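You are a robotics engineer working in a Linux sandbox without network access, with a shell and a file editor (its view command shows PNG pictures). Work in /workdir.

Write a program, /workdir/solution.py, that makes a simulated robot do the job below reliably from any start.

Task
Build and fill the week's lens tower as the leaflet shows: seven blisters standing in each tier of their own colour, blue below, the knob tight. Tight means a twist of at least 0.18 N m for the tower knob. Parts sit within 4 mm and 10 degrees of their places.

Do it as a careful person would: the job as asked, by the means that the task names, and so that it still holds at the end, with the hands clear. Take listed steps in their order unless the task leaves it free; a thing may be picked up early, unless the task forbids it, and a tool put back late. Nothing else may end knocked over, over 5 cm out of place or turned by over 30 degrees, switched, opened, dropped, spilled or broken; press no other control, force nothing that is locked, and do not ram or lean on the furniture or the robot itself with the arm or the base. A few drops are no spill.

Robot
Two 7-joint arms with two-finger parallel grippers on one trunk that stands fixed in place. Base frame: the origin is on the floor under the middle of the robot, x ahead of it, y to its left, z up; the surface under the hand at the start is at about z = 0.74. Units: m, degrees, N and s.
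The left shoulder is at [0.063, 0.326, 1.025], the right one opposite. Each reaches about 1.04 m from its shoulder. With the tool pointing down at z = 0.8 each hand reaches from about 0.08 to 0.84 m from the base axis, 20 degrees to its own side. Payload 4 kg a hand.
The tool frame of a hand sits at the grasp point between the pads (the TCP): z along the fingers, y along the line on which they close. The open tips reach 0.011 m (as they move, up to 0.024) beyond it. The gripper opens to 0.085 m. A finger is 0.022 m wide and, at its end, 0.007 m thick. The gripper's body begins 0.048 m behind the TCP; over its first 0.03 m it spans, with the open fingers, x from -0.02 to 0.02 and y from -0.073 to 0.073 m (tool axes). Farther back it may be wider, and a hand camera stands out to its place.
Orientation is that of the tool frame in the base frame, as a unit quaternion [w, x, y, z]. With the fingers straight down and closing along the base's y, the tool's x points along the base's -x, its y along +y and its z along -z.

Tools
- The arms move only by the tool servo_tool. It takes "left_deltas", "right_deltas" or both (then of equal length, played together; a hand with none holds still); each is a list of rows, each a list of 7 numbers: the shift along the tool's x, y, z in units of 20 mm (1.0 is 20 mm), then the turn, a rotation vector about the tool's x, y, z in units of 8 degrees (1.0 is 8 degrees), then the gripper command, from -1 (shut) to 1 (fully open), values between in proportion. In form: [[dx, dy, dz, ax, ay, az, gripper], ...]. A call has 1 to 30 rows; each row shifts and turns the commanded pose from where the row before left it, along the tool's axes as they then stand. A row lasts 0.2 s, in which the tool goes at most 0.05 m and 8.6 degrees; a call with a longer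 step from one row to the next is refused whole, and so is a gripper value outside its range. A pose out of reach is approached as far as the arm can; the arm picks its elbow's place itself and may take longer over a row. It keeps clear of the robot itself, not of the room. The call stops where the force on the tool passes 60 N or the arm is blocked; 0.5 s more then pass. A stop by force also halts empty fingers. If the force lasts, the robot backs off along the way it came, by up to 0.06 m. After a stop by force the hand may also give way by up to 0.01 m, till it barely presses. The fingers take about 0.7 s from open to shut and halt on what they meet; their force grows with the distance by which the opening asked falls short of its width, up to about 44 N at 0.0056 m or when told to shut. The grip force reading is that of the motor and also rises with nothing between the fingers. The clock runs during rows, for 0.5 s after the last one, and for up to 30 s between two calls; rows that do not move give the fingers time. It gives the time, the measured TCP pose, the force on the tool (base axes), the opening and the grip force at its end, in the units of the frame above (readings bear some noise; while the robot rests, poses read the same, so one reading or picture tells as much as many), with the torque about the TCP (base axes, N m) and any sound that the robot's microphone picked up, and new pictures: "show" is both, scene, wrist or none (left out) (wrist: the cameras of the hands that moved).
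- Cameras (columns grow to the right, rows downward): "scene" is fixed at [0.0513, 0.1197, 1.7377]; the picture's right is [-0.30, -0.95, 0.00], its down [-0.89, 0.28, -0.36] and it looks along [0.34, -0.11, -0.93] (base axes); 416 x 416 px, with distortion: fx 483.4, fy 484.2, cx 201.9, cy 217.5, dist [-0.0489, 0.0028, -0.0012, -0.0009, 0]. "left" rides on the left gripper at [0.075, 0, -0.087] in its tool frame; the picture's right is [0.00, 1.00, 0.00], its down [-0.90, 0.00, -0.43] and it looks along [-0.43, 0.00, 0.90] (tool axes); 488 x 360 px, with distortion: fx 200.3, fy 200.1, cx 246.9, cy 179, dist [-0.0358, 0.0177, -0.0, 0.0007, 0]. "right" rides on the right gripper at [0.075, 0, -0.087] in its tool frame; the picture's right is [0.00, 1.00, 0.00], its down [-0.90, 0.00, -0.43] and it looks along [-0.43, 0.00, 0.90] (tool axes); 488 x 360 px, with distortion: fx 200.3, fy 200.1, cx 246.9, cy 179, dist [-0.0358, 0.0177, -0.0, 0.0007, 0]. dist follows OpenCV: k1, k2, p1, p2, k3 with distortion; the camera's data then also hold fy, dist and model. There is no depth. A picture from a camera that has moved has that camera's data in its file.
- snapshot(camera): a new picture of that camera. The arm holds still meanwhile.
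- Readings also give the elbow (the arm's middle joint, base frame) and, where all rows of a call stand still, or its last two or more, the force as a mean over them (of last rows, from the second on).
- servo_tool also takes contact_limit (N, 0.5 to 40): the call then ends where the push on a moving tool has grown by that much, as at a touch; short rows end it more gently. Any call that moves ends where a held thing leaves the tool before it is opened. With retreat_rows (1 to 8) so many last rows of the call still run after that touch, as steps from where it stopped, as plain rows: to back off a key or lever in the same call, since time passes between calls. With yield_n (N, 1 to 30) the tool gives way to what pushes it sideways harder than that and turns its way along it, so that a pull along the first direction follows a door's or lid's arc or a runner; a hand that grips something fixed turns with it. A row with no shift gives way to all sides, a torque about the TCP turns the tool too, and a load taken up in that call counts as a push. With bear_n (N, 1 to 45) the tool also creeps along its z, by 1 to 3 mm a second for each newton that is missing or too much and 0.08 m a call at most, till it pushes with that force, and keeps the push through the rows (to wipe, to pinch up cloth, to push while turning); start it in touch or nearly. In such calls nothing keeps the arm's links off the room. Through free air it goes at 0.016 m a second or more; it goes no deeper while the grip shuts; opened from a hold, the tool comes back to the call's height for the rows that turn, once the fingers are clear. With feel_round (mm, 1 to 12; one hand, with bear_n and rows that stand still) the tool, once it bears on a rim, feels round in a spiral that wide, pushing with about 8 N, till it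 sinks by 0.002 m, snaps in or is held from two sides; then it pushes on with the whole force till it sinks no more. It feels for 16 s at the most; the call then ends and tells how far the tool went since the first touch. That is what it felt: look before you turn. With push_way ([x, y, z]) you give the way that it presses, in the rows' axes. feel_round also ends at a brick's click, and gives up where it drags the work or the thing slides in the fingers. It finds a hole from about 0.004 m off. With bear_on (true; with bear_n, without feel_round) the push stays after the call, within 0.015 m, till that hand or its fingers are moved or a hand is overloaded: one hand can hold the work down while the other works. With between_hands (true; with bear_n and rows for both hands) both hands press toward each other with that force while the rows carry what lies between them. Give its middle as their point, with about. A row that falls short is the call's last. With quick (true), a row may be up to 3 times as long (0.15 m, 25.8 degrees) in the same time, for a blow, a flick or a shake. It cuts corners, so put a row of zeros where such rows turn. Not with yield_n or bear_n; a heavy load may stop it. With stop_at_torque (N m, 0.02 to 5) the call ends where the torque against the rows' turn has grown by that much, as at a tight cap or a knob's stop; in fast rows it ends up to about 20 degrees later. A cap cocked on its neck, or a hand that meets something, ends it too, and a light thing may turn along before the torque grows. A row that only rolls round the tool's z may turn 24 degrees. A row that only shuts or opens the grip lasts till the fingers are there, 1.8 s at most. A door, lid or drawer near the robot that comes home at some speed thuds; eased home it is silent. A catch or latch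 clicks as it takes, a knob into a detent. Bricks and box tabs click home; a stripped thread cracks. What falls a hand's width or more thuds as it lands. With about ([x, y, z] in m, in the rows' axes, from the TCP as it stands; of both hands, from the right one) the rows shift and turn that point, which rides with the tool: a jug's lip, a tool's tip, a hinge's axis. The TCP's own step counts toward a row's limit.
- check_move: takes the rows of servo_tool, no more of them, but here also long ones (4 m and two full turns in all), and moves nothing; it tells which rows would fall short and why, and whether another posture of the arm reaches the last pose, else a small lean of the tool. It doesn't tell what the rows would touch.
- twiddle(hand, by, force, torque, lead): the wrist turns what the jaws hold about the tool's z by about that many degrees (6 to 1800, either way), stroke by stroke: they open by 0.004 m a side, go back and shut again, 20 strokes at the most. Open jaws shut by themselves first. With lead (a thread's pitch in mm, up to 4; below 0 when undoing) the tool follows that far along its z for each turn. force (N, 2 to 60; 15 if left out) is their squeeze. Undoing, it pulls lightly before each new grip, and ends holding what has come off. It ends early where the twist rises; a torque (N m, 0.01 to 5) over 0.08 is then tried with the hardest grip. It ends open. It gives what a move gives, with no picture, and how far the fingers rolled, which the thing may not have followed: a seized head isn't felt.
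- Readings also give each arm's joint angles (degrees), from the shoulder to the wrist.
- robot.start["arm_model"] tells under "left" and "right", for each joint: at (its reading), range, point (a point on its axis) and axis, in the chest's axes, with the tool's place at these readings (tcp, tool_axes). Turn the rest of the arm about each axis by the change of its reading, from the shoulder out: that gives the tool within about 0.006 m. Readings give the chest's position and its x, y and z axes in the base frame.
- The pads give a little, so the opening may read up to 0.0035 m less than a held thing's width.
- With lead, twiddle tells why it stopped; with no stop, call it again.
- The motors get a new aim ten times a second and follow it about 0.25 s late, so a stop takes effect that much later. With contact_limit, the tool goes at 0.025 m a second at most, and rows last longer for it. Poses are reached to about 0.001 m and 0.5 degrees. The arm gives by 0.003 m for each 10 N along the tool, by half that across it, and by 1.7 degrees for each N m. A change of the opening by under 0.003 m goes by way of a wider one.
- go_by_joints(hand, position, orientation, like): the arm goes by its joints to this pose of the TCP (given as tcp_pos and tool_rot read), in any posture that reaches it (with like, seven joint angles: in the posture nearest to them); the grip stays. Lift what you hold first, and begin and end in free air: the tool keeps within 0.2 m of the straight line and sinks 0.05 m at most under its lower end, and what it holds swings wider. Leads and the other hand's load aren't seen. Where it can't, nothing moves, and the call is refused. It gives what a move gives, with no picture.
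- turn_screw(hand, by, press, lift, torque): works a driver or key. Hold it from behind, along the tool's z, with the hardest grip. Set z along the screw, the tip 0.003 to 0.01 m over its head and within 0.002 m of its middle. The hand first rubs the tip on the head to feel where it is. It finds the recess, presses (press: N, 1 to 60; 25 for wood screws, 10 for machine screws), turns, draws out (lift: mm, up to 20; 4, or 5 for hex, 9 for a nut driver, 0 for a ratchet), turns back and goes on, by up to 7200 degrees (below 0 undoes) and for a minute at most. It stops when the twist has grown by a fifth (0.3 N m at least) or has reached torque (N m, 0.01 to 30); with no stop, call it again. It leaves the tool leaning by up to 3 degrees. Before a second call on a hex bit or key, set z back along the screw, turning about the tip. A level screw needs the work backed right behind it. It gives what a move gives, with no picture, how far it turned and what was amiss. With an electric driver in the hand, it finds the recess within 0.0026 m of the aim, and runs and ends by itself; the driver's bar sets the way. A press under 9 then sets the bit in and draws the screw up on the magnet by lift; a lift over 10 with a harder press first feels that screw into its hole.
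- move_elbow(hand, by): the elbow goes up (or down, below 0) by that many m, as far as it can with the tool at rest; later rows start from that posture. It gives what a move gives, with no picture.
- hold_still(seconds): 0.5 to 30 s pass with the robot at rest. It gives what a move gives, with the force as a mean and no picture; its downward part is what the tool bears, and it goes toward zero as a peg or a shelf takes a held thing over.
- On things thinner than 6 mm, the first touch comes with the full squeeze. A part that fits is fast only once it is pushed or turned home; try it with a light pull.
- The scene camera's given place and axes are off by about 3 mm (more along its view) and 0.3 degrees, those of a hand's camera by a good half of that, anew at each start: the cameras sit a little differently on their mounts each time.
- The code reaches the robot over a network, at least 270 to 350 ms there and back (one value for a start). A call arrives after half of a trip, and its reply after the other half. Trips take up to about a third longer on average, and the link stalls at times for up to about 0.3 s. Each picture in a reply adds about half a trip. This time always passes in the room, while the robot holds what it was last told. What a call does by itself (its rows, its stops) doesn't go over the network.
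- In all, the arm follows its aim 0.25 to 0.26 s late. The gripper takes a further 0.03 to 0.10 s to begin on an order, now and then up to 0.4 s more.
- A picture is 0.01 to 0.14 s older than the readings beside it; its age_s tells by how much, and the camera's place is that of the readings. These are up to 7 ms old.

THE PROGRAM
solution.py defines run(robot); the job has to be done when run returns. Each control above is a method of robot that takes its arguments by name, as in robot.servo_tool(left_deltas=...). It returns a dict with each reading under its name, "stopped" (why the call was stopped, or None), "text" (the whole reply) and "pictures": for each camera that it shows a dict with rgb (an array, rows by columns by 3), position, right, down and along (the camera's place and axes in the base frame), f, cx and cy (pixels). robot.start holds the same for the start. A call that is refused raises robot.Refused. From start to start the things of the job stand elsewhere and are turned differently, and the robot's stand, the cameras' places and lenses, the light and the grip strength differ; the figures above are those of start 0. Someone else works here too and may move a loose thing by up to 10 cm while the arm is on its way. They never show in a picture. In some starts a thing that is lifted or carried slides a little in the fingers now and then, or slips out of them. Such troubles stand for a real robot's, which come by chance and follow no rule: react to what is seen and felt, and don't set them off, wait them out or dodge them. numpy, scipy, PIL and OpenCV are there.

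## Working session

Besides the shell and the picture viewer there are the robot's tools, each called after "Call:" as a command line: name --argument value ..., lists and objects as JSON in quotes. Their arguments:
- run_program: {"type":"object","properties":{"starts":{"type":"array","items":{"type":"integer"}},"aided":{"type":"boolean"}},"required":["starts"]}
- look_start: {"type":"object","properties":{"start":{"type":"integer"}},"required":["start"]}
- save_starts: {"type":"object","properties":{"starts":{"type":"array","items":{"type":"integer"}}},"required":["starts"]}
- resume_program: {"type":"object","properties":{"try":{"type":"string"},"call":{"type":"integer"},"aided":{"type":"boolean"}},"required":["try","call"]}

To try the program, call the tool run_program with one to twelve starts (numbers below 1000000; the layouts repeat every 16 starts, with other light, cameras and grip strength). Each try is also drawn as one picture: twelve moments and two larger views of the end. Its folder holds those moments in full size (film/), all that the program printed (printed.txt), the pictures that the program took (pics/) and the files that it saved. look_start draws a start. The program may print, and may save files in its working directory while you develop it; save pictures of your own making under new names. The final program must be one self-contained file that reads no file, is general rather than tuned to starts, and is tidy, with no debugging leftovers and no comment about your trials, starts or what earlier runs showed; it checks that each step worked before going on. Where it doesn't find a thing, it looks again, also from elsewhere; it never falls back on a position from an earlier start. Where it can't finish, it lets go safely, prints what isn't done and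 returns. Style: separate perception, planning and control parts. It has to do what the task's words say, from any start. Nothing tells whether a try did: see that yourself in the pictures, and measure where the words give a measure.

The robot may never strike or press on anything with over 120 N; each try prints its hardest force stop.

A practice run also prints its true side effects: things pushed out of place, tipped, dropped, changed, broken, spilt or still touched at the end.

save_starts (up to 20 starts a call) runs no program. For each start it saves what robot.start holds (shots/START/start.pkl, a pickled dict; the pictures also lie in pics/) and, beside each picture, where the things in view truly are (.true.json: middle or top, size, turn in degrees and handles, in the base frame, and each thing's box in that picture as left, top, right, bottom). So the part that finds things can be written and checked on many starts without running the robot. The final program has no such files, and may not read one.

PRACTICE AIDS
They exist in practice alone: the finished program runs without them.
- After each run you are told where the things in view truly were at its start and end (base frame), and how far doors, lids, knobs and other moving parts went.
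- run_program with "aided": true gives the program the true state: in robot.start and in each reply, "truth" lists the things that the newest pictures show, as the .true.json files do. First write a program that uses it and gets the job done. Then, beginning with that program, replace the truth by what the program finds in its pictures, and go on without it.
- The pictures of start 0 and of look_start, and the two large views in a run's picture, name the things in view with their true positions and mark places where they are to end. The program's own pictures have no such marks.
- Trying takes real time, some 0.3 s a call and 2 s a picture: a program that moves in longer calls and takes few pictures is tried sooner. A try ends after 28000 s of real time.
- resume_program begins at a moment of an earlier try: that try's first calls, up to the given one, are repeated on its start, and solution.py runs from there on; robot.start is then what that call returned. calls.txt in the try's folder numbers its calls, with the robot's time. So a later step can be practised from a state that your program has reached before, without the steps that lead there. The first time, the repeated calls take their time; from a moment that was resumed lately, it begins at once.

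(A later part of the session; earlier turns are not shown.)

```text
{'stopped': None, 'text': 'every row is in reach', 'every row is in reach': '', 'truth': [{'name': 'tower foot', 'centre': [0.471, 0.05, 0.829], 'size': [0.148, 0.148, 0.162], 'yaw': -90.0, 'tilt': 0, 'foot_top_z': [0.748, 0.91]}, {'name': 'blue tier', 'centre': [0.496, 0.218, 0.765], 'size': [0.118, 0.118, 0.034], 'yaw': -90.0, 'tilt': 0, 'foot_top_z': [0.748, 0.782]}, {'name': 'spacer ring', 'centre': [0.531, 0.33, 0.761], 'size': [0.031, 0.029, 0.026], 'yaw': -90.0, 'tilt': 0, 'foot_top_z': [0.748, 0.774]}, {'name': 'blue lens blister', 'centre': [0.376, 0.165, 0.775], 'size': [0.028, 0.008, 0.046], 'yaw': 0.0, 'tilt': 0, 'foot_top_z': [0.752, 0.798]}, {'name': 'blue lens blister', 'centre': [0.376, 0.217, 0.775], 'size': [0.028, 0.008, 0.046], 'yaw': 0.0, 'tilt': 0, 'foot_top_z': [0.752, 0.798]}, {'name': 'blue lens blister', 'centre': [0.376, 0.269, 0.775], 'size': [0.028, 0.008, 0.046], 'yaw': 0.0, 'tilt': 0, 'foot_top_z': [0.752, 0.798]}, {'name': 'blue lens blister', 'centre': [0.376, 0.321, 0.775], 'size': [0.028, 0.008, 0.046], 'yaw': 0.0, 'tilt': 0, 'foot_top_z': [0.752, 0.798]}, {'name': 'blue lens blister', 'centre': [0.296, 0.191, 0.775], 'size': [0.028, 0.008, 0.046], 'yaw': 0.0, 'tilt': 0, 'foot_top_z': [0.752, 0.798]}, {'name': 'blue lens blister', 'centre': [0.296, 0.243, 0.775], 'size': [0.028, 0.008, 0.046], 'yaw': 0.0, 'tilt': 0, 'foot_top_z': [0.752, 0.798]}, {'name': 'blue lens blister', 'centre': [0.296, 0.295, 0.775], 'size': [0.028, 0.008, 0.046], 'yaw': 0.0, 'tilt': 0, 'foot_top_z': [0.752, 0.798]}, {'name': 'purple tier', 'centre': [0.474, -0.131, 0.765], 'size': [0.118, 0.118, 0.034], 'yaw': -95.0, 'tilt': 0, 'foot_top_z': [0.748, 0.782]}, {'name': 'spacer ring', 'centre': [0.473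, -0.261, 0.761], 'size': [0.031, 0.029, 0.026], 'yaw': -20.0, 'tilt': 0, 'foot_top_z': [0.748, 0.774]}, {'name': 'purple lens blister', 'centre': [0.376, -0.065, 0.775], 'size': [0.028, 0.008, 0.046], 'yaw': -180.0, 'tilt': 0, 'foot_top_z': [0.752, 0.798]}, {'name': 'purple lens blister', 'centre': [0.376, -0.117, 0.775], 'size': [0.028, 0.008, 0.046], 'yaw': -180.0, 'tilt': 0, 'foot_top_z': [0.752, 0.798]}, {'name': 'purple lens blister', 'centre': [0.376, -0.169, 0.775], 'size': [0.028, 0.008, 0.046], 'yaw': -180.0, 'tilt': 0, 'foot_top_z': [0.752, 0.798]}, {'name': 'purple lens blister', 'centre': [0.376, -0.221, 0.775], 'size': [0.028, 0.008, 0.046], 'yaw': -180.0, 'tilt': 0, 'foot_top_z': [0.752, 0.798]}], 'pictures': {}}

start 22: the program ran to its end; ended at 120 s after 66 calls; force stops 0; side effects: none; picture: runs/006_start22/film.png
truly, at the start (base frame, m): tower foot middle [0.471, 0.05, 0.829], turned -90.0 degrees; blue tier middle [0.496, 0.267, 0.765], turned -74.0 degrees; spacer ring middle [0.305, 0.331, 0.761], turned 19.0 degrees; blue lens blister middle [0.376, 0.165, 0.775], turned 0.0 degrees; blue lens blister middle [0.376, 0.217, 0.775], turned 0.0 degrees; blue lens blister middle [0.376, 0.269, 0.775], turned 0.0 degrees; blue lens blister middle [0.376, 0.321, 0.775], turned 0.0 degrees; blue lens blister middle [0.296, 0.191, 0.775], turned 0.0 degrees; blue lens blister middle [0.296, 0.243, 0.775], turned 0.0 degrees; blue lens blister middle [0.296, 0.295, 0.775], turned 0.0 degrees; purple tier middle [0.496, -0.118, 0.765], turned -90.0 degrees; spacer ring middle [0.56, -0.264, 0.761], turned 96.0 degrees; purple lens blister middle [0.376, -0.065, 0.775], turned 180.0 degrees; purple lens blister middle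 [0.376, -0.117, 0.775], turned 180.0 degrees; purple lens blister middle [0.376, -0.169, 0.775], turned 180.0 degrees; purple lens blister middle [0.376, -0.221, 0.775], turned 180.0 degrees
truly, at the end (base frame, m): tower foot middle [0.471, 0.05, 0.829], turned -90.0 degrees; blue tier middle [0.496, 0.267, 0.765], turned -74.0 degrees; spacer ring middle [0.305, 0.331, 0.761], turned 19.0 degrees; blue lens blister middle [0.376, 0.165, 0.775], turned 0.0 degrees; blue lens blister middle [0.376, 0.217, 0.775], turned 0.0 degrees; blue lens blister middle [0.376, 0.269, 0.775], turned 0.0 degrees; blue lens blister middle [0.376, 0.321, 0.775], turned 0.0 degrees; blue lens blister middle [0.296, 0.191, 0.775], turned 0.0 degrees; blue lens blister middle [0.296, 0.243, 0.775], turned 0.0 degrees; blue lens blister middle [0.296, 0.295, 0.775], turned 0.0 degrees; purple tier middle [0.496, -0.118, 0.765], turned -90.0 degrees; spacer ring middle [0.56, -0.264, 0.761], turned 96.0 degrees; purple lens blister middle [0.376, -0.065, 0.775], turned 180.0 degrees; purple lens blister middle [0.376, -0.117, 0.775], turned 180.0 degrees; purple lens blister middle [0.376, -0.169, 0.775], turned 180.0 degrees; purple lens blister middle [0.376, -0.221, 0.775], turned 180.0 degrees
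8, 102.7, -20.0, 85.6, -131.9]
{'stopped': None, 'text': 'every row is in reach', 'every row is in reach': '', 'truth': [{'name': 'tower foot', 'centre': [0.471, 0.05, 0.829], 'size': [0.148, 0.148, 0.162], 'yaw': -90.0, 'tilt': 0, 'foot_top_z': [0.748, 0.91]}, {'name': 'blue tier', 'centre': [0.496, 0.267, 0.765], 'size': [0.118, 0.118, 0.034], 'yaw': -74.0, 'tilt': 0, 'foot_top_z': [0.748, 0.782]}, {'name': 'spacer ring', 'centre': [0.305, 0.331, 0.761], 'size': [0.031, 0.029, 0.026], 'yaw': 19.0, 'tilt': 0, 'foot_top_z': [0.748, 0.774]}, {'name': 'blue lens blister', 'centre': [0.376, 0.165, 0.775], 'size': [0.028, 0.008, 0.046], 'yaw': 0.0, 'tilt': 0, 'foot_top_z': [0.752, 0.798]}, {'name': 'blue lens blister', 'centre': [0.376, 0.217, 0.775], 'size': [0.028, 0.008, 0.046], 'yaw': 0.0, 'tilt': 0, 'foot_top_z': [0.752, 0.798]}, {'name': 'blue lens blister', 'centre': [0.376, 0.269, 0.775], 'size': [0.028, 0.008, 0.046], 'yaw': 0.0, 'tilt': 0, 'foot_top_z': [0.752, 0.798]}, {'name': 'blue lens blister', 'centre': [0.376, 0.321, 0.775], 'size': [0.028, 0.008, 0.046], 'yaw': 0.0, 'tilt': 0, 'foot_top_z': [0.752, 0.798]}, {'name': 'blue lens blister', 'centre': [0.296, 0.191, 0.775], 'size': [0.028, 0.008, 0.046], 'yaw': 0.0, 'tilt': 0, 'foot_top_z': [0.752, 0.798]}, {'name': 'blue lens blister', 'centre': [0.296, 0.243, 0.775], 'size': [0.028, 0.008, 0.046], 'yaw': 0.0, 'tilt': 0, 'foot_top_z': [0.752, 0.798]}, {'name': 'blue lens blister', 'centre': [0.296, 0.295, 0.775], 'size': [0.028, 0.008, 0.046], 'yaw': 0.0, 'tilt': 0, 'foot_top_z': [0.752, 0.798]}, {'name': 'purple tier', 'centre': [0.496, -0.118, 0.765], 'size': [0.118, 0.118, 0.034], 'yaw': -90.0, 'tilt': 0, 'foot_top_z': [0.748, 0.782]}, {'name': 'spacer ring', 'centre': [0.56, -0.264, 0.761], 'size': [0.031,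 0.029, 0.026], 'yaw': 96.0, 'tilt': 0, 'foot_top_z': [0.748, 0.774]}, {'name': 'purple lens blister', 'centre': [0.376, -0.065, 0.775], 'size': [0.028, 0.008, 0.046], 'yaw': 180.0, 'tilt': 0, 'foot_top_z': [0.752, 0.798]}, {'name': 'purple lens blister', 'centre': [0.376, -0.117, 0.775], 'size': [0.028, 0.008, 0.046], 'yaw': 180.0, 'tilt': 0, 'foot_top_z': [0.752, 0.798]}, {'name': 'purple lens blister', 'centre': [0.376, -0.169, 0.775], 'size': [0.028, 0.008, 0.046], 'yaw': 180.0, 'tilt': 0, 'foot_top_z': [0.752, 0.798]}, {'name': 'purple lens blister', 'centre': [0.376, -0.221, 0.775], 'size': [0.028, 0.008, 0.046], 'yaw': 180.0, 'tilt': 0, 'foot_top_z': [0.752, 0.798]}], 'pictures': {}}
```

```bash
cd /workdir; ls runs; cat runs/006_start0/printed.txt | cut -c1-1200
```

```text
002_start10
003_start0
004_start0
005_start1
005_start3
006_start0
006_start11
006_start12
006_start14
006_start17
006_start2
006_start22
006_start4
006_start5
006_start7
006_start8
006_start9
left park 8.3 [-28.0, 12.9, -46.1, 95.5, 9.7, 75.8, 160.2] [0.1369, 0.3758, 1.4359]
right park 10.1 [-40.9, 18.7, -66.4, 95.3, 17.4, 77.5, 151.9] [0.149, -0.42, 1.4274]
left t 11.9 want [0.375 0.2   1.033] 0 0 err [0.4 2.7 1.9] [-0.1  0.1  0.1] F [0.7, 0.4, 0.3] T [0.04, -0.01, 0.0] op 0.0851 J [-20.6, 10.0, -49.1, 101.4, 7.8, 72.2, 149.5]
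left t 14.6 want [0.575 0.2   1.033] 0 0 err [ 0.1 -3.7 -4.8] [-0.2  0.2  0.1] F [-0.3, 0.4, -0.1] T [0.01, -0.03, 0.01] op 0.0851 J [-6.2, 37.5, -41.5, 65.3, 23.6, 85.4, 148.9]
left t 18.3 want [0.35 0.42 1.08] 0 0 err [-2.3  0.3 -0.2] [ 0.  -0.6 -0.2] F [0.1, 0.4, -0.5] T [-0.01, 0.0, -0.01] op 0.0851 J [-95.9, 18.5, -98.3, 100.2, 18.4, 82.4, 175.0]
right t 20.0 want [ 0.375 -0.2    1.033] 0 0 err [-1.1  1.7  1.8] [-0.2 -0.3  0.1] F [0.1, -0.5, 0.0] T [0.02, 0.02, -0.01] op 0.0852 J [-32.2, 15.0, -67.8, 101.4, 14.8, 73.2, 140.8]
right t 22.9 want [ 0.575 -0.2    1.033] 0 0 err [ 0.4 -5.3 -4.7] [0.  0.1 0. ] F [0.0, -0.1, 0.2] T [-0.01, 0.0, 0.02] op 0.0852 J [-11.7, 40.9, -53.9, 65.5, 31.9, 88.0, 144.4]
right t 26.3 want [ 0.35 -0.42  1.08] 0 0 err [0.4 5.3 0.2] [ 0.1 -0.2  0. ] F [-0.4, 0.1, 0.7] T [0.05, -0.01, 0.01] op 0.0852 J [-93.8, 17.7, -96.5, 99.8, 17.7, 82.5, 174.6]
left t 28.8 want [0.5129 0.257  0.9421] 0 0 err [0.1 1.  2.9] [ 0.2  0.2 -0.1] F [-0.1, -0.1, -0.1] T [-0.01, -0.01, 0.0] op 0.0851 J [-26.7, 39.5, -60.9, 91.1, 36.0, 71.4, 139.4]
left t 31.2 want [0.5193 0.257  0.85  ] 0 10 err [ 0.5  0.5 -2.2] [-0.1 -0.3  0.1] F [0.0, 0.2, 0.2] T [-0.01, -0.04, -0.01] op 0.0851 J [-23.8, 40.7, -51.5, 108.8, 52.0, 44.6, 124.0]
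left t 33.5 want [0.5108 0.257  0.9519] 0 0 err [-1.5  1.4  2.3] [-0.2 -0.1 -0.1] F [-0.7, 0.8, 0.1] T [0.02, 0.03, -0.03] op 0.0851 J [-27.6, 38.1, -61.2, 91.3, 34.7, 71.4, 140.3]
left t 36.9 want [0.494  0.2738 0.9519] 90 0 err [ 3.5 -1.2 -0.4] [0.1 0.2 0.2] F [-0.1, 0.9, 0.2] T [-0.04, 0.01, -0.04] op 0.0851 J [-17.8, 28.2, -37.4, 94.3, 18.6, 64.2, 65.2]
left t 41.2 want [0.4143 0.257  0.9349] 180 -20 err [-0.7 -0.5  0.5] [-0.1 -0.   0.1] F [-0.3, -0.2, 0.1] T [0.0, -0.01, 0.01] op 0.0851 J [2.1, 5.0, -15.0, 129.1, 15.2, 27.7, -29.3]
left t 45.3 want [0.494  0.2402 0.9519] 270 0 err [-1.   0.8 -0.3] [ 0.1 -0.2  0. ] F [-0.5, -0.1, 0.1] T [-0.03, -0.01, -0.03] op 0.0851 J [13.3, 23.1, 2.4, 95.6, -0.9, 61.2, -100.6]
left t 49.3 want [0.4221 0.05   0.9719] 180 0 err [ 0.6 -0.8 -0.2] [0.3 0.2 0.1] F [0.0, 0.2, 0.4] T [0.01, -0.03, -0.02] op 0.0851 J [24.1, 25.9, -20.3, 89.0, 9.7, 67.1, -46.5]
left t 53.5 want [0.471  0.0989 0.9719] 90 0 err [-0.4 -0.5 -0.4] [ 0.   0.  -0.2] F [0.0, 0.3, -0.3] T [0.0, -0.02, -0.02] op 0.0851 J [3.1, 31.8, -42.2, 86.4, 22.1, 70.3, 41.8]
left t 57.5 want [0.376 0.217 0.98 ] 180 8 err [ 0.3  1.8 -2.1] [-0.1 -0.1  0.1] F [-0.7, 0.6, 0.2] T [0.0, 0.03, 0.0] op 0.0231 J [-1.7, 15.2, -23.4, 104.2, 3.2, 69.2, -22.7]
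left t 59.3 want [0.376 0.217 0.85 ] 180 8 err [ 0.   2.8 -0.3] [-0.   0.  -0.1] F [-0.4, -0.8, 0.3] T [0.0, 0.03, 0.0] op 0.0231 J [2.0, 27.4, -20.0, 115.8, 8.7, 46.0, -26.9]
left t 61.7 want [0.376 0.217 0.98 ] 180 8 err [-0.2 -3.4  1.7] [-0.  -0.1 -0.2] F [-0.3, -0.7, 0.0] T [-0.03, 0.03, 0.04] op 0.0852 J [0.0, 15.0, -22.3, 103.5, 2.9, 70.0, -23.0]
left t 68.3 want [0.322 0.346 0.974] 0 0 err [0.  0.5 0.7] [-0.1 -0.1  0. ] F [0.6, -0.1, -0.6] T [-0.01, 0.0, -0.01] op 0.0852 J [-73.1, 37.9, -105.9, 120.4, 37.7, 75.1, 132.1]
left t 70.0 want [0.322 0.346 0.864] 0 0 err [-2.7  1.3  1.2] [0.2 0.1 0.2] F [0.5, 0.3, -0.1] T [-0.03, -0.01, 0.03] op 0.0852 J [-60.6, 42.3, -85.8, 133.0, 52.9, 57.5, 120.6]
left t 72.2 want [0.322 0.346 0.994] 0 0 err [-0.3 -0.3 -0.8] [0.1 0.  0.2] F [0.7, 0.1, -0.8] T [0.03, 0.0, 0.0] op 0.0852 J [-74.6, 36.7, -108.1, 118.0, 35.6, 77.8, 133.5]
left t 75.4 want [0.376 0.05  0.988] 0 0 err [ 1.8 -0.7 -3.6] [ 0.1  0.  -0.3] F [0.0, 0.1, -0.3] T [-0.04, 0.03, -0.01] op 0.0852 J [-1.2, 35.9, -70.0, 93.6, 34.7, 75.5, 105.7]
left t 77.8 want [0.3586 0.05   0.8672] 0 0 err [ 1.3 -0.7  4. ] [-0.2  0.2 -0.2] F [-1.3, -0.2, -0.9] T [0.0, 0.01, 0.0] op 0.0852 J [3.7, 42.3, -61.8, 106.8, 43.6, 58.6, 96.1]
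left t 80.1 want [0.376 0.05  0.988] 0 0 err [-0.7  0.4 -0.9] [ 0.1 -0.1  0.2] F [0.1, -0.5, -1.3] T [-0.01, -0.03, -0.01] op 0.0852 J [-1.4, 35.5, -70.4, 93.8, 34.5, 75.7, 105.2]
left t 83.0 want [0.35 0.42 1.08] 0 0 err [-2.8 -0.2  0.4] [-0.3 -0.1  0.1] F [1.1, 0.6, -0.6] T [-0.01, 0.02, 0.0] op 0.0852 J [-81.7, 39.1, -112.0, 99.9, 35.8, 95.4, 148.2]
right t 86.2 want [ 0.5149 -0.118   0.9421] 0 0 err [-3.2 -1.   2.4] [-0.1  0.1  0. ] F [0.0, 0.3, 0.0] T [-0.03, 0.0, 0.02] op 0.0852 J [-6.3, 43.2, -58.0, 82.9, 37.0, 74.5, 125.3]
right t 88.4 want [ 0.5213 -0.118   0.85  ] 0 10 err [ 3.5 -1.   0.2] [ 0.2 -0.1 -0.1] F [0.0, -1.0, 0.1] T [0.0, -0.02, -0.02] op 0.0852 J [-3.2, 44.6, -49.3, 98.9, 51.4, 51.3, 111.4]
right t 90.6 want [ 0.5128 -0.118   0.9519] 0 0 err [ 1.7 -1.   1.1] [ 0.1  0.  -0.2] F [0.1, 0.3, 0.5] T [0.0, -0.01, -0.01] op 0.0852 J [-6.1, 42.4, -57.4, 81.8, 35.9, 75.1, 126.4]
right t 94.0 want [ 0.496  -0.1012  0.9519] 90 0 err [ 0.5 -0.4 -1.6] [ -0.2  -0.2 -10.6] F [0.1, -0.1, 0.0] T [0.0, 0.01, -0.02] op 0.0852 J [-4.4, 79.1, -116.6, 83.9, 81.1, 117.4, 175.2]
right t 95.7 want [ 0.4163 -0.118   0.9349] 180 -20 err [78.6 16.9 15.1] [ 17.4  14.4 -98.8] F [-0.6, -0.4, -0.1] T [0.0, 0.0, -0.02] op 0.0852 J [-4.4, 79.0, -116.6, 84.2, 80.9, 117.3, 175.4]
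right t 97.3 want [ 0.496  -0.1348  0.9519] 270 0 err [-2.  33.5 -2. ] [ -0.2   0.2 170. ] F [0.5, 0.0, -0.5] T [0.04, 0.02, 0.0] op 0.0852 J [-4.5, 79.0, -116.6, 84.4, 80.8, 117.2, 175.3]
right t 106.5 want [0.4221 0.05   0.9719] 180 0 err [-2.   0.4  1.5] [-0.2 -0.1  0.2] F [-0.5, -0.1, 0.8] T [0.0, -0.02, -0.02] op 0.0852 J [19.8, 42.2, -52.6, 74.4, 33.1, 79.0, -71.0]
right t 110.5 want [0.471  0.0989 0.9719] 90 0 err [-0.1 -0.9 -0.2] [ 0.2 -0.   0.2] F [-0.4, -0.3, 1.0] T [-0.01, 0.02, 0.0] op 0.0852 J [33.1, 45.6, -30.4, 57.0, 21.3, 82.0, -148.4]
right t 114.7 want [ 0.376 -0.117  0.98 ] 0 8 err [1.5 2.7 0.1] [ 0.1 -0.1 -0.1] F [0.1, -0.2, 0.3] T [0.0, 0.0, 0.0] op 0.0236 J [99.7, 33.2, 93.3, 110.6, -35.3, 66.5, -175.3]
right t 116.6 want [ 0.376 -0.117  0.85 ] 0 8 err [-1.7 -5.5 -0.6] [-0.2 -0.  -0. ] F [-0.1, -0.1, 0.3] T [0.04, 0.01, 0.05] op 0.0236 J [88.8, 45.9, 80.7, 124.0, -57.7, 53.6, -156.2]
right t 118.8 want [ 0.376 -0.117  0.98 ] 0 8 err [-0.5  1.6  0.4] [-0.1 -0.1 -0.1] F [0.7, -1.0, 0.1] T [0.0, 0.02, -0.01] op 0.0852 J [98.6, 43.2, 103.1, 111.0, -44.3, 75.4, -164.7]
right t 120.7 want [ 0.389 -0.308  0.966] 0 0 err [-0.7  0.6 -2.1] [ 0.5  0.2 -0.1] F [0.0, 0.2, 0.1] T [-0.01, -0.01, 0.0] op 0.0852 J [67.6, 32.0, 94.5, 115.2, -34.2, 71.6, -140.0]
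right t 122.3 want [ 0.389 -0.308  0.856] 0 0 err [0.1 0.  2.5] [-0.2  0.   0. ] F [0.2, 0.9, 0.4] T [-0.03, -0.04, -0.05] op 0.0852 J [56.3, 39.9, 78.7, 125.3, -48.5, 56.7, -129.2]
right t 124.7 want [ 0.389 -0.308  0.986] 0 0 err [ 0.1  1.8 -2.7] [-0.2 -0.3  0. ] F [0.2, 0.6, 0.4] T [0.0, -0.03, 0.0] op 0.0852 J [70.5, 30.8, 97.1, 113.0, -31.8, 73.6, -142.5]
right t 126.5 want [ 0.35 -0.42  1.08] 0 0 err [ 1.2  0.1 -2.7] [0.2 0.  0.1] F [0.5, 0.1, -1.1] T [0.01, 0.0, 0.0] op 0.0852 J [68.3, 18.5, 110.1, 102.9, -17.6, 84.1, -135.2]
{'stopped': None, 'text': 'every row is in reach', 'every row is in reach': '', 'truth': [{'name': 'tower foot', 'centre': [0.471, 0.05, 0.829], 'size': [0.148, 0.148, 0.162], 'yaw': -90.0, 'tilt': 0, 'foot_top_z': [0.748, 0.91]}, {'name': 'blue tier', 'centre': [0.494, 0.257, 0.765], 'size': [0.118, 0.118, 0.034], 'yaw': -38.0, 'tilt': 0, 'foot_top_z': [0.748, 0.782]}, {'name': 'spacer ring', 'centre': [0.247, 0.346, 0.761], 'size': [0.031, 0.029, 0.026], 'yaw': 165.0, 'tilt': 0, 'foot_top_z': [0.748, 0.774]}, {'name': 'blue lens blister', 'centre': [0.376, 0.165, 0.775], 'size': [0.028, 0.008, 0.046], 'yaw': 0.0, 'tilt': 0, 'foot_top_z': [0.752, 0.798]}, {'name': 'blue lens blister', 'centre': [0.376, 0.217, 0.775], 'size': [0.028, 0.008, 0.046], 'yaw': 0.0, 'tilt': 0, 'foot_top_z': [0.752, 0.798]}, {'name': 'blue lens blister', 'centre': [0.376, 0.269, 0.775], 'size': [0.028, 0.008, 0.046], 'yaw': 0.0, 'tilt': 0, 'foot_top_z': [0.752, 0.798]}, {'name': 'blue lens blister', 'centre': [0.376, 0.321, 0.775], 'size': [0.028, 0.008, 0.046], 'yaw': 0.0, 'tilt': 0, 'foot_top_z': [0.752, 0.798]}, {'name': 'blue lens blister', 'centre': [0.296, 0.191, 0.775], 'size': [0.028, 0.008, 0.046
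```

```bash
cd /workdir && ls && ls dev tmp runs && cat dev/lib1.py && cat dev/vis.py && cat tmp/sheet.py
```

```text
dev
pics
runs
shots
solution.py
start0
tmp
dev:
e1.py
e2.py
e3.py
e4.py
lib0.py
lib1.py
vis.py

runs:
002_start10
003_start0
004_start0
005_start1
005_start3
006_start0
006_start11
006_start12
006_start14
006_start17
006_start2
006_start22
006_start4
006_start5
006_start7
006_start8
006_start9

tmp:
a.png
b.png
lf.py
mont.png
mont.py
s0.png
sheet.py
t1.py
t2.py
t3.py
tab.py
import numpy as np, cv2, pickle
from scipy.spatial.transform import Rotation as Rot
DOWN=np.array([[-1.,0,0],[0,1,0],[0,0,-1]])
CAM=np.array([0.075,0,-0.087])
def Rz(a): return Rot.from_euler('z',a,degrees=True).as_matrix()
def Ry(a): return Rot.from_euler('y',a,degrees=True).as_matrix()
def Rx(a): return Rot.from_euler('x',a,degrees=True).as_matrix()
def q2R(q): return Rot.from_quat([q[1],q[2],q[3],q[0]]).as_matrix()
def att(yaw,lean=0,roll=0): return Rz(yaw)@Rx(roll)@Ry(-lean)@DOWN
def yaw_of(R): return np.degrees(np.arctan2(-R[0,1],R[1,1]))
class B:
    def __init__(s,robot):
        s.r=robot; s.last=robot.start; s.g={'left':1.,'right':1.}; s.n=0; s.yaw={'left':0.,'right':0.}
    def pose(s,h): return np.array(s.last[h+'_tcp_pos']),q2R(s.last[h+'_tool_rot'])
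    def rows(s,h,p,yaw,lean,roll,step):
        p0,R0=s.pose(h); p=np.array(p,float)
        y0=s.yaw[h]+(yaw_of(R0)-s.yaw[h]+180)%360-180
        A0=Rz(-y0)@R0; A1=att(0,lean,roll); rv=Rot.from_matrix(A0.T@A1).as_rotvec(degrees=True)
        n=max(1,int(np.ceil(max(np.linalg.norm(p-p0)/step,np.hypot(yaw-y0,np.linalg.norm(rv))/8.0))))
        out=[];Rc=R0
        for i in range(1,n+1):
            Rn=Rz(y0+(yaw-y0)*i/n)@A0@Rot.from_rotvec(rv*i/n,degrees=True).as_matrix()
            out.append([*(Rc.T@(p-p0)/n/0.02),*(Rot.from_matrix(Rc.T@Rn).as_rotvec(degrees=True)/8),s.g[h]]); Rc=Rn
        s.yaw[h]=yaw
        return [[float(x) for x in r] for r in out]
    def go(s,h,p,yaw=0,lean=0,roll=0,step=0.04,g=None,still=0,quiet=False,**k):
        if g is not None: s.g[h]=g
        rows=s.rows(h,p,yaw,lean,roll,step)+[[0,0,0,0,0,0,s.g[h]]]*still
        for i in range(0,len(rows),30):
            s.last=s.r.servo_tool(**{h+'_deltas':rows[i:i+30]},**k)
            if s.last['stopped']: print('stopped',s.last['stopped']); break
        pp,RR=s.pose(h)
        if not quiet: print(h,'t',s.last['time'],'want',np.round(p,4),yaw,lean,'err',np.round((pp-p)*1000,1),np.round(Rot.from_matrix(RR@att(yaw,lean,roll).T).as_rotvec(degrees=True),1),'F',s.last[h+'_ft_force'],'T',s.last[h+'_wrist_torque'],'op',s.last[h+'_opening'],'J',s.last[h+'_joint angles'])
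        return s.last
    def grip(s,h,g,**k):
        s.g[h]=g
        s.last=s.r.servo_tool(**{h+'_deltas':[[0,0,0,0,0,0,g]]},**k)
        print(h,'grip',g,'op',s.last[h+'_opening'],s.last[h+'_grasp_force'],'F',s.last[h+'_ft_force'])
        return s.last
    def snap(s,h,name=None):
        r=s.r.snapshot(camera=h)
        pic=r['pictures'][h]; s.n+=1
        nm=name or f'v{s.n:02d}'
        pickle.dump({'pic':pic,'tcp':s.last.get(h+'_tcp_pos'),'rot':s.last.get(h+'_tool_rot'),'truth':r.get('truth'),'op':s.last.get(h+'_opening'),'hand':h},open(nm+'.pkl','wb'))
        return r
    def cam_at(s,h,cam,yaw=0,lean=0,**k):
        return s.go(h,np.array(cam)-att(yaw,lean)@CAM,yaw,lean,**k)
    def look(s,h,tgt,dist,yaw=0,lean=0,off=12,**k):
        d=att(yaw,lean)@np.array([-np.sin(np.radians(off)),0,np.cos(np.radians(off))])
        return s.cam_at(h,np.array(tgt)-d*dist,yaw,lean,**k)
    def park(s,h):
        sg=1 if h=='left' else -1
        like=[10,20,20,95,-10,70,-170] if False else ([-20,20,-45,95,15,75,150] if h=='left' else [-35,20,-65,95,20,78,147])
        s.last=s.r.go_by_joints(hand=h,position=[0.42,sg*0.27,1.05],orientation=[0,0,1,0],like=like); s.yaw[h]=0
        print(h,'park',s.last['time'],s.last[h+'_joint angles'],s.last[h+'_elbow'])
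import numpy as np, cv2, pickle
from scipy.spatial.transform import Rotation as Rot
def q2R(q): return Rot.from_quat([q[1],q[2],q[3],q[0]]).as_matrix()
def load(f): return pickle.load(open(f,'rb'))
def camR(p): return np.array([p['right'],p['down'],p['along']],float).T
def proj(p,X):
    X=np.asarray(X,float); c=(X-p['position'])@camR(p)
    x=c[...,0]/c[...,2]; y=c[...,1]/c[...,2]; k1,k2,p1,p2,k3=p['dist']; r2=x*x+y*y
    g=1+k1*r2+k2*r2*r2+k3*r2**3
    xd=x*g+2*p1*x*y+p2*(r2+2*x*x); yd=y*g+p1*(r2+2*y*y)+2*p2*x*y
    return np.stack([p['f']*xd+p['cx'],p['fy']*yd+p['cy']],-1)
def ray(p,uv):
    K=np.array([[p['f'],0,p['cx']],[0,p['fy'],p['cy']],[0,0,1]])
    n=cv2.undistortPoints(np.array(uv,float).reshape(-1,1,2),K,np.array(p['dist'],float)).reshape(-1,2)
    return np.c_[n,np.ones(len(n))]@camR(p).T
def ortho(p,c,half,res=0.0002,e1=(0,1,0),e2=(1,0,0)):
    n=int(half/res); a=np.arange(-n,n+1)*res
    A,Bq=np.meshgrid(a,a)
    X=np.array(c)+A[...,None]*np.array(e1)+Bq[...,None]*np.array(e2)
    uv=proj(p,X).astype(np.float32)
    return cv2.remap(p['rgb'][:,:,::-1].copy(),uv[...,0],uv[...,1],cv2.INTER_CUBIC)
def grid(im,res,step=0.01):
    im=im.copy(); n=im.shape[0]//2; k=int(n*res/step)
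    ov=im.copy()
    for i in range(-k,k+1):
        x=int(round(n+i*step/res)); col=(0,0,255) if i==0 else (0,255,255)
        cv2.line(ov,(x,0),(x,2*n),col,1); cv2.line(ov,(0,x),(2*n,x),col,1)
    return cv2.addWeighted(im,0.7,ov,0.3,0)
def bright(im,g=1.6): return np.clip(im*float(g),0,255).astype(np.uint8)
import sys,pickle,cv2,numpy as np
out=sys.argv[1]; sc=float(sys.argv[2]); nc=int(sys.argv[3]); rot=int(sys.argv[4])
ims=[]
for f in sys.argv[5:]:
    im=pickle.load(open(f,'rb'))['pic']['rgb'][:,:,::-1] if f.endswith('pkl') else cv2.imread(f)
    if rot: im=im[::-1,::-1]
    im=cv2.resize(im,(int(488*sc),int(360*sc)),interpolation=cv2.INTER_CUBIC)
    cv2.putText(im,f.split('/')[-1][:-4],(5,20),0,0.6,(0,255,255),2)
    ims.append(im)
while len(ims)%nc: ims.append(ims[0]*0)
cv2.imwrite(out,np.vstack([np.hstack(ims[i:i+nc]) for i in range(0,len(ims),nc)]))
```

```bash
cd /workdir && cat dev/e4.py && head -c 3500 runs/006_start2/printed.txt && ls runs/006_start2
```

```text
def run(robot):
    b=B(robot); T={}
    def add(tr):
        for t in tr: T[(t['name'],tuple(t['centre']))]=t
    add(robot.start['truth'])
    for h in ('left','right'): b.park(h)
    for h,sg in (('left',1),('right',-1)):
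        for x in (0.30,0.50):
            b.cam_at(h,[x,sg*0.2,1.12],still=1); add(b.snap(h,f'{h}_survey{x}')['truth'])
        b.go(h,[0.35,sg*0.42,1.08])
    def get(n): return [np.array(k[1]) for k in T if k[0]==n]
    foot=get('tower foot')[0]
    for h,sg,col in (('left',1,'blue'),('right',-1,'purple')):
        c=get(col+' tier')[-1]
        b.look(h,c,0.27,0,0,still=1); b.snap(h,h+'_tier0')
        b.look(h,c,0.17,0,10,still=1); b.snap(h,h+'_tier1')
        b.look(h,c,0.28,0,0,still=1)
        b.look(h,c,0.28,90,0,still=1); b.snap(h,h+'_tier2')
        b.look(h,c,0.28,180,-20,still=1); b.snap(h,h+'_tier3')
        b.look(h,c,0.28,270,0,still=1); b.snap(h,h+'_tier4')
        f=np.array([*foot[:2],0.76])
        b.look(h,f,0.30,180,0,off=5,still=1); b.snap(h,h+'_foot0')
        b.look(h,f,0.30,90,0,off=5,still=1); b.snap(h,h+'_foot1')
        bl=sorted(get(col+' lens blister'),key=lambda p:(-p[0],abs(p[1])))
        yaw=180 if h=='left' else 0
        b.go(h,[bl[1][0],bl[1][1],0.98],yaw,8,g=-0.45)
        b.go(h,[bl[1][0],bl[1][1],0.85],yaw,8,still=1); b.snap(h,h+'_bl0')
        b.go(h,[bl[1][0],bl[1][1],0.98],yaw,8,g=1)
        sp=[p for p in get('spacer ring') if sg*p[1]>0][-1]
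        b.look(h,sp,0.30,0,0,off=0)
        b.look(h,sp,0.19,0,0,off=0,still=1); b.snap(h,h+'_sp0')
        b.look(h,sp,0.32,0,0,off=0)
        if h=='left':
            l=np.array([bl[0][0]-0.075,foot[1],0.755]); b.look(h,l,0.32,0,0,off=0); b.look(h,l,0.2,0,0,off=5,still=1); b.snap(h,h+'_lid0'); b.look(h,l,0.32,0,0,off=0)
        b.go(h,[0.35,sg*0.42,1.08])
    print(robot.check_move(left_deltas=[[0,0,15,0,0,0,1],[-8,-4,0,0,0,0,1],[0,0,0,0,0,-10,1]]))
    pickle.dump(T,open('truth.pkl','wb'))
left park 1.9 [-28.6, 12.7, -46.4, 95.5, 9.4, 75.6, 160.6] [0.1344, 0.3793, 1.4343]
right park 3.8 [-40.5, 18.6, -66.3, 95.4, 17.7, 77.4, 151.4] [0.1531, -0.4236, 1.4251]
left t 5.5 want [0.375 0.2   1.033] 0 0 err [-0.2 -0.5  0.2] [0.1 0.  0. ] F [0.0, -0.7, -0.5] T [-0.01, 0.01, 0.0] op 0.0852 J [-20.1, 10.3, -49.5, 101.6, 8.3, 72.0, 148.4]
left t 8.4 want [0.575 0.2   1.033] 0 0 err [-0.3  0.5  0.1] [0.1 0.1 0. ] F [0.1, 0.5, -0.2] T [-0.01, 0.02, -0.02] op 0.0852 J [-6.5, 37.2, -41.7, 64.9, 23.8, 86.0, 149.3]
left t 12.0 want [0.35 0.42 1.08] 0 0 err [ 0.6  1.5 -0.4] [-0.1 -0.2  0. ] F [-0.1, -0.2, 0.3] T [-0.02, 0.01, -0.03] op 0.0852 J [-94.0, 18.0, -95.9, 99.6, 18.0, 82.5, 175.5]
right t 13.8 want [ 0.375 -0.2    1.033] 0 0 err [-1.3 -0.3  1.6] [ 0.3  0.  -0.1] F [-0.6, 0.8, 0.0] T [0.0, -0.01, -0.01] op 0.0853 J [-33.2, 15.1, -68.1, 101.4, 14.3, 73.2, 141.5]
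right t 16.7 want [ 0.575 -0.2    1.033] 0 0 err [-0.6  1.7 -0.3] [-0.1 -0.1  0.3] F [-0.7, -0.2, 0.6] T [0.01, 0.0, -0.02] op 0.0853 J [-10.8, 40.7, -53.9, 64.9, 32.0, 88.5, 144.0]
right t 20.0 want [ 0.35 -0.42  1.08] 0 0 err [ 0.   0.5 -0.1] [ 0.1 -0.1  0. ] F [0.1, -0.6, -0.1] T [-0.02, -0.03, -0.01] op 0.0853 J [-93.7, 18.6, -96.6, 99.6, 18.5, 82.9, 174.4]
left t 23.2 want [0.5859 0.184  0.9421] 0 0 err [ 0.8 -1.7  0.3] [-0.1 -0.1  0. ] F [0.7, -0.8, 1.0] T [-0.01, -0.04, 0.01] op 0.0852 J [-11.4, 48.8, -57.6, 72.3, 40.3, 79.3, 136.4]
left t 25.4 want [0.5923 0.184  0.85  ] 0 10 err [-1.2  0.3  0.8] [-0.1  0.1  0.1] F [-0.8, -0.6, -0.1] T [-0.03, -0.04, 0.01] op 0.0852 J [-12.0, 49.3, -51.4, 90.7, 51.8, 55.3, 124.0]
left t 27.6 want [0.5838 0.184  0.9519] 0 0 err [-1.4 -0.4  0.1] [ 0.  -0.1  0.2] F [1.4, 0.5, -1.0] T [-0.03, 0.04, -0.04] op 0.0852 J [-11.7, 47.8, -58.0, 72.4, 39.8, 80.1, 136.4]
left t 31.1 want [0.567  0.2008 0.9519] 90 0 err [ 1.9  1.2 -1.3] [ 0.2 -0.  -0.1] F [-0.1, -0.3, -0.5] T [0.0, 0.05, 0.0] op 0.0852 J [-6.6, 38.9, -37.8, 77.0, 24.0, 72.1, 57.7]
left t 35.1 want [0.4873 0.184  0.9349] 180 -20 err [ 0.8 -0.6  1.1] [-0.2 -0.4 -0. ] F [0.6, 0.5, 0.4] T [-0.03, 0.03, -0.01] op 0.0852 J [21.3, 15.6, -3.5, 114.9, 17.4, 31.9, -37.9]
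left t 39.2 want [0.567  0.1672 0.9519] 270 0 err [-0.5  0.6 -2.7] [ 0.1  0.4 -0.2] F [-0.2, -0.1, 0.4] T [-0.01, 0.02, -0.05] op 0.0852 J [25.4, 35.0, 13.7, 76.3, -8.3, 70.1, -101.1]
left t 43.3 want [0.4821 0.     0.9719] 180 0 err [ 0.3 -1.1  0. ] [ 0.3 -0.3  0. ] F [-0.9, -0.1, -0.2] T [0.03, -0.01, -0.02] op 0.0852 J [33.4, 34.6, -8.4, 72.6, 5.4, 73.1, -42.0]
left t 47.3 want [0.531  0.0489 0.9719] 90 0 err [0.2 0.9 0.1] [-0.4  0.1 -0.2] F [1.1, -0.3, 0.1] T [0.02, 0.0, 0.0] op 0.0852 J [15.4, 38.9, -29.1, 69.3, 17.9, 76.1, 46.9]
left t 51.2 want [0.435 0.167 0.98 ] 180 8 err [-0.2 -0.5  1.4] [0.1 0.3 0.2] F [-0.8, -0.2, 1.8] T [0.0, -0.04, 0.04] op 0.0233 J [13.9, 23.1, -10.6, 90.7, 1.0, 74.1, -24.5]
left t 53.1 want [0.435 0.167 0.85 ] 180 8 err [ 0.  -1.7 -0.3] [0.1 0.  0.1] F [0.4, 0.2, -0.4] T [0.0, 0.0, 0.01] op 0.0233 J [15.0, 33.3, -9.4, 102.1, 2.6, 52.4, -25.0]
left t 55.5 want [0.435 0.167 0.98 ] 180 8 err [-0.9  2.7 -0.1] [-0.1 -0.4  0.1] F [-0.3, -0.1, 0.8] T [0.0, 0.03, -0.02] op 0.0851 J [13.8, 22.6, -10.1, 91.8, 0.8, 72.9, -23.7]
left t 61.0 want [0.665 0.28  0.974] 0 0 err [ 1.2 -3.1 -1. ] [ 0.   0.2 -0.5] F [0.1, 0.2, -0.3] T [0.03, 0.05, 0.0] op 0.0851 J [-11.4, 51.7, -46.0, 50.9, 34.3, 88.4, 157.9]
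left t 62.7 want [0.665 0.28  0.864] 0 0 err [-0.3  0.5 -0.6] [0.  0.2 0.2] F [0.0, 0.5, 0.5] T [-0.02,calls.txt
film
film.png
left_bl0.pkl
left_foot0.pkl
left_foot1.pkl
left_lid0.pkl
left_sp0.pkl
left_survey0.3.pkl
left_survey0.5.pkl
left_tier0.pkl
left_tier1.pkl
left_tier2.pkl
left_tier3.pkl
left_tier4.pkl
pics
printed.txt
right_bl0.pkl
right_foot0.pkl
right_foot1.pkl
right_sp0.pkl
right_survey0.3.pkl
right_survey0.5.pkl
right_tier0.pkl
right_tier1.pkl
right_tier2.pkl
right_tier3.pkl
right_tier4.pkl
solution.py
truth.pkl
```

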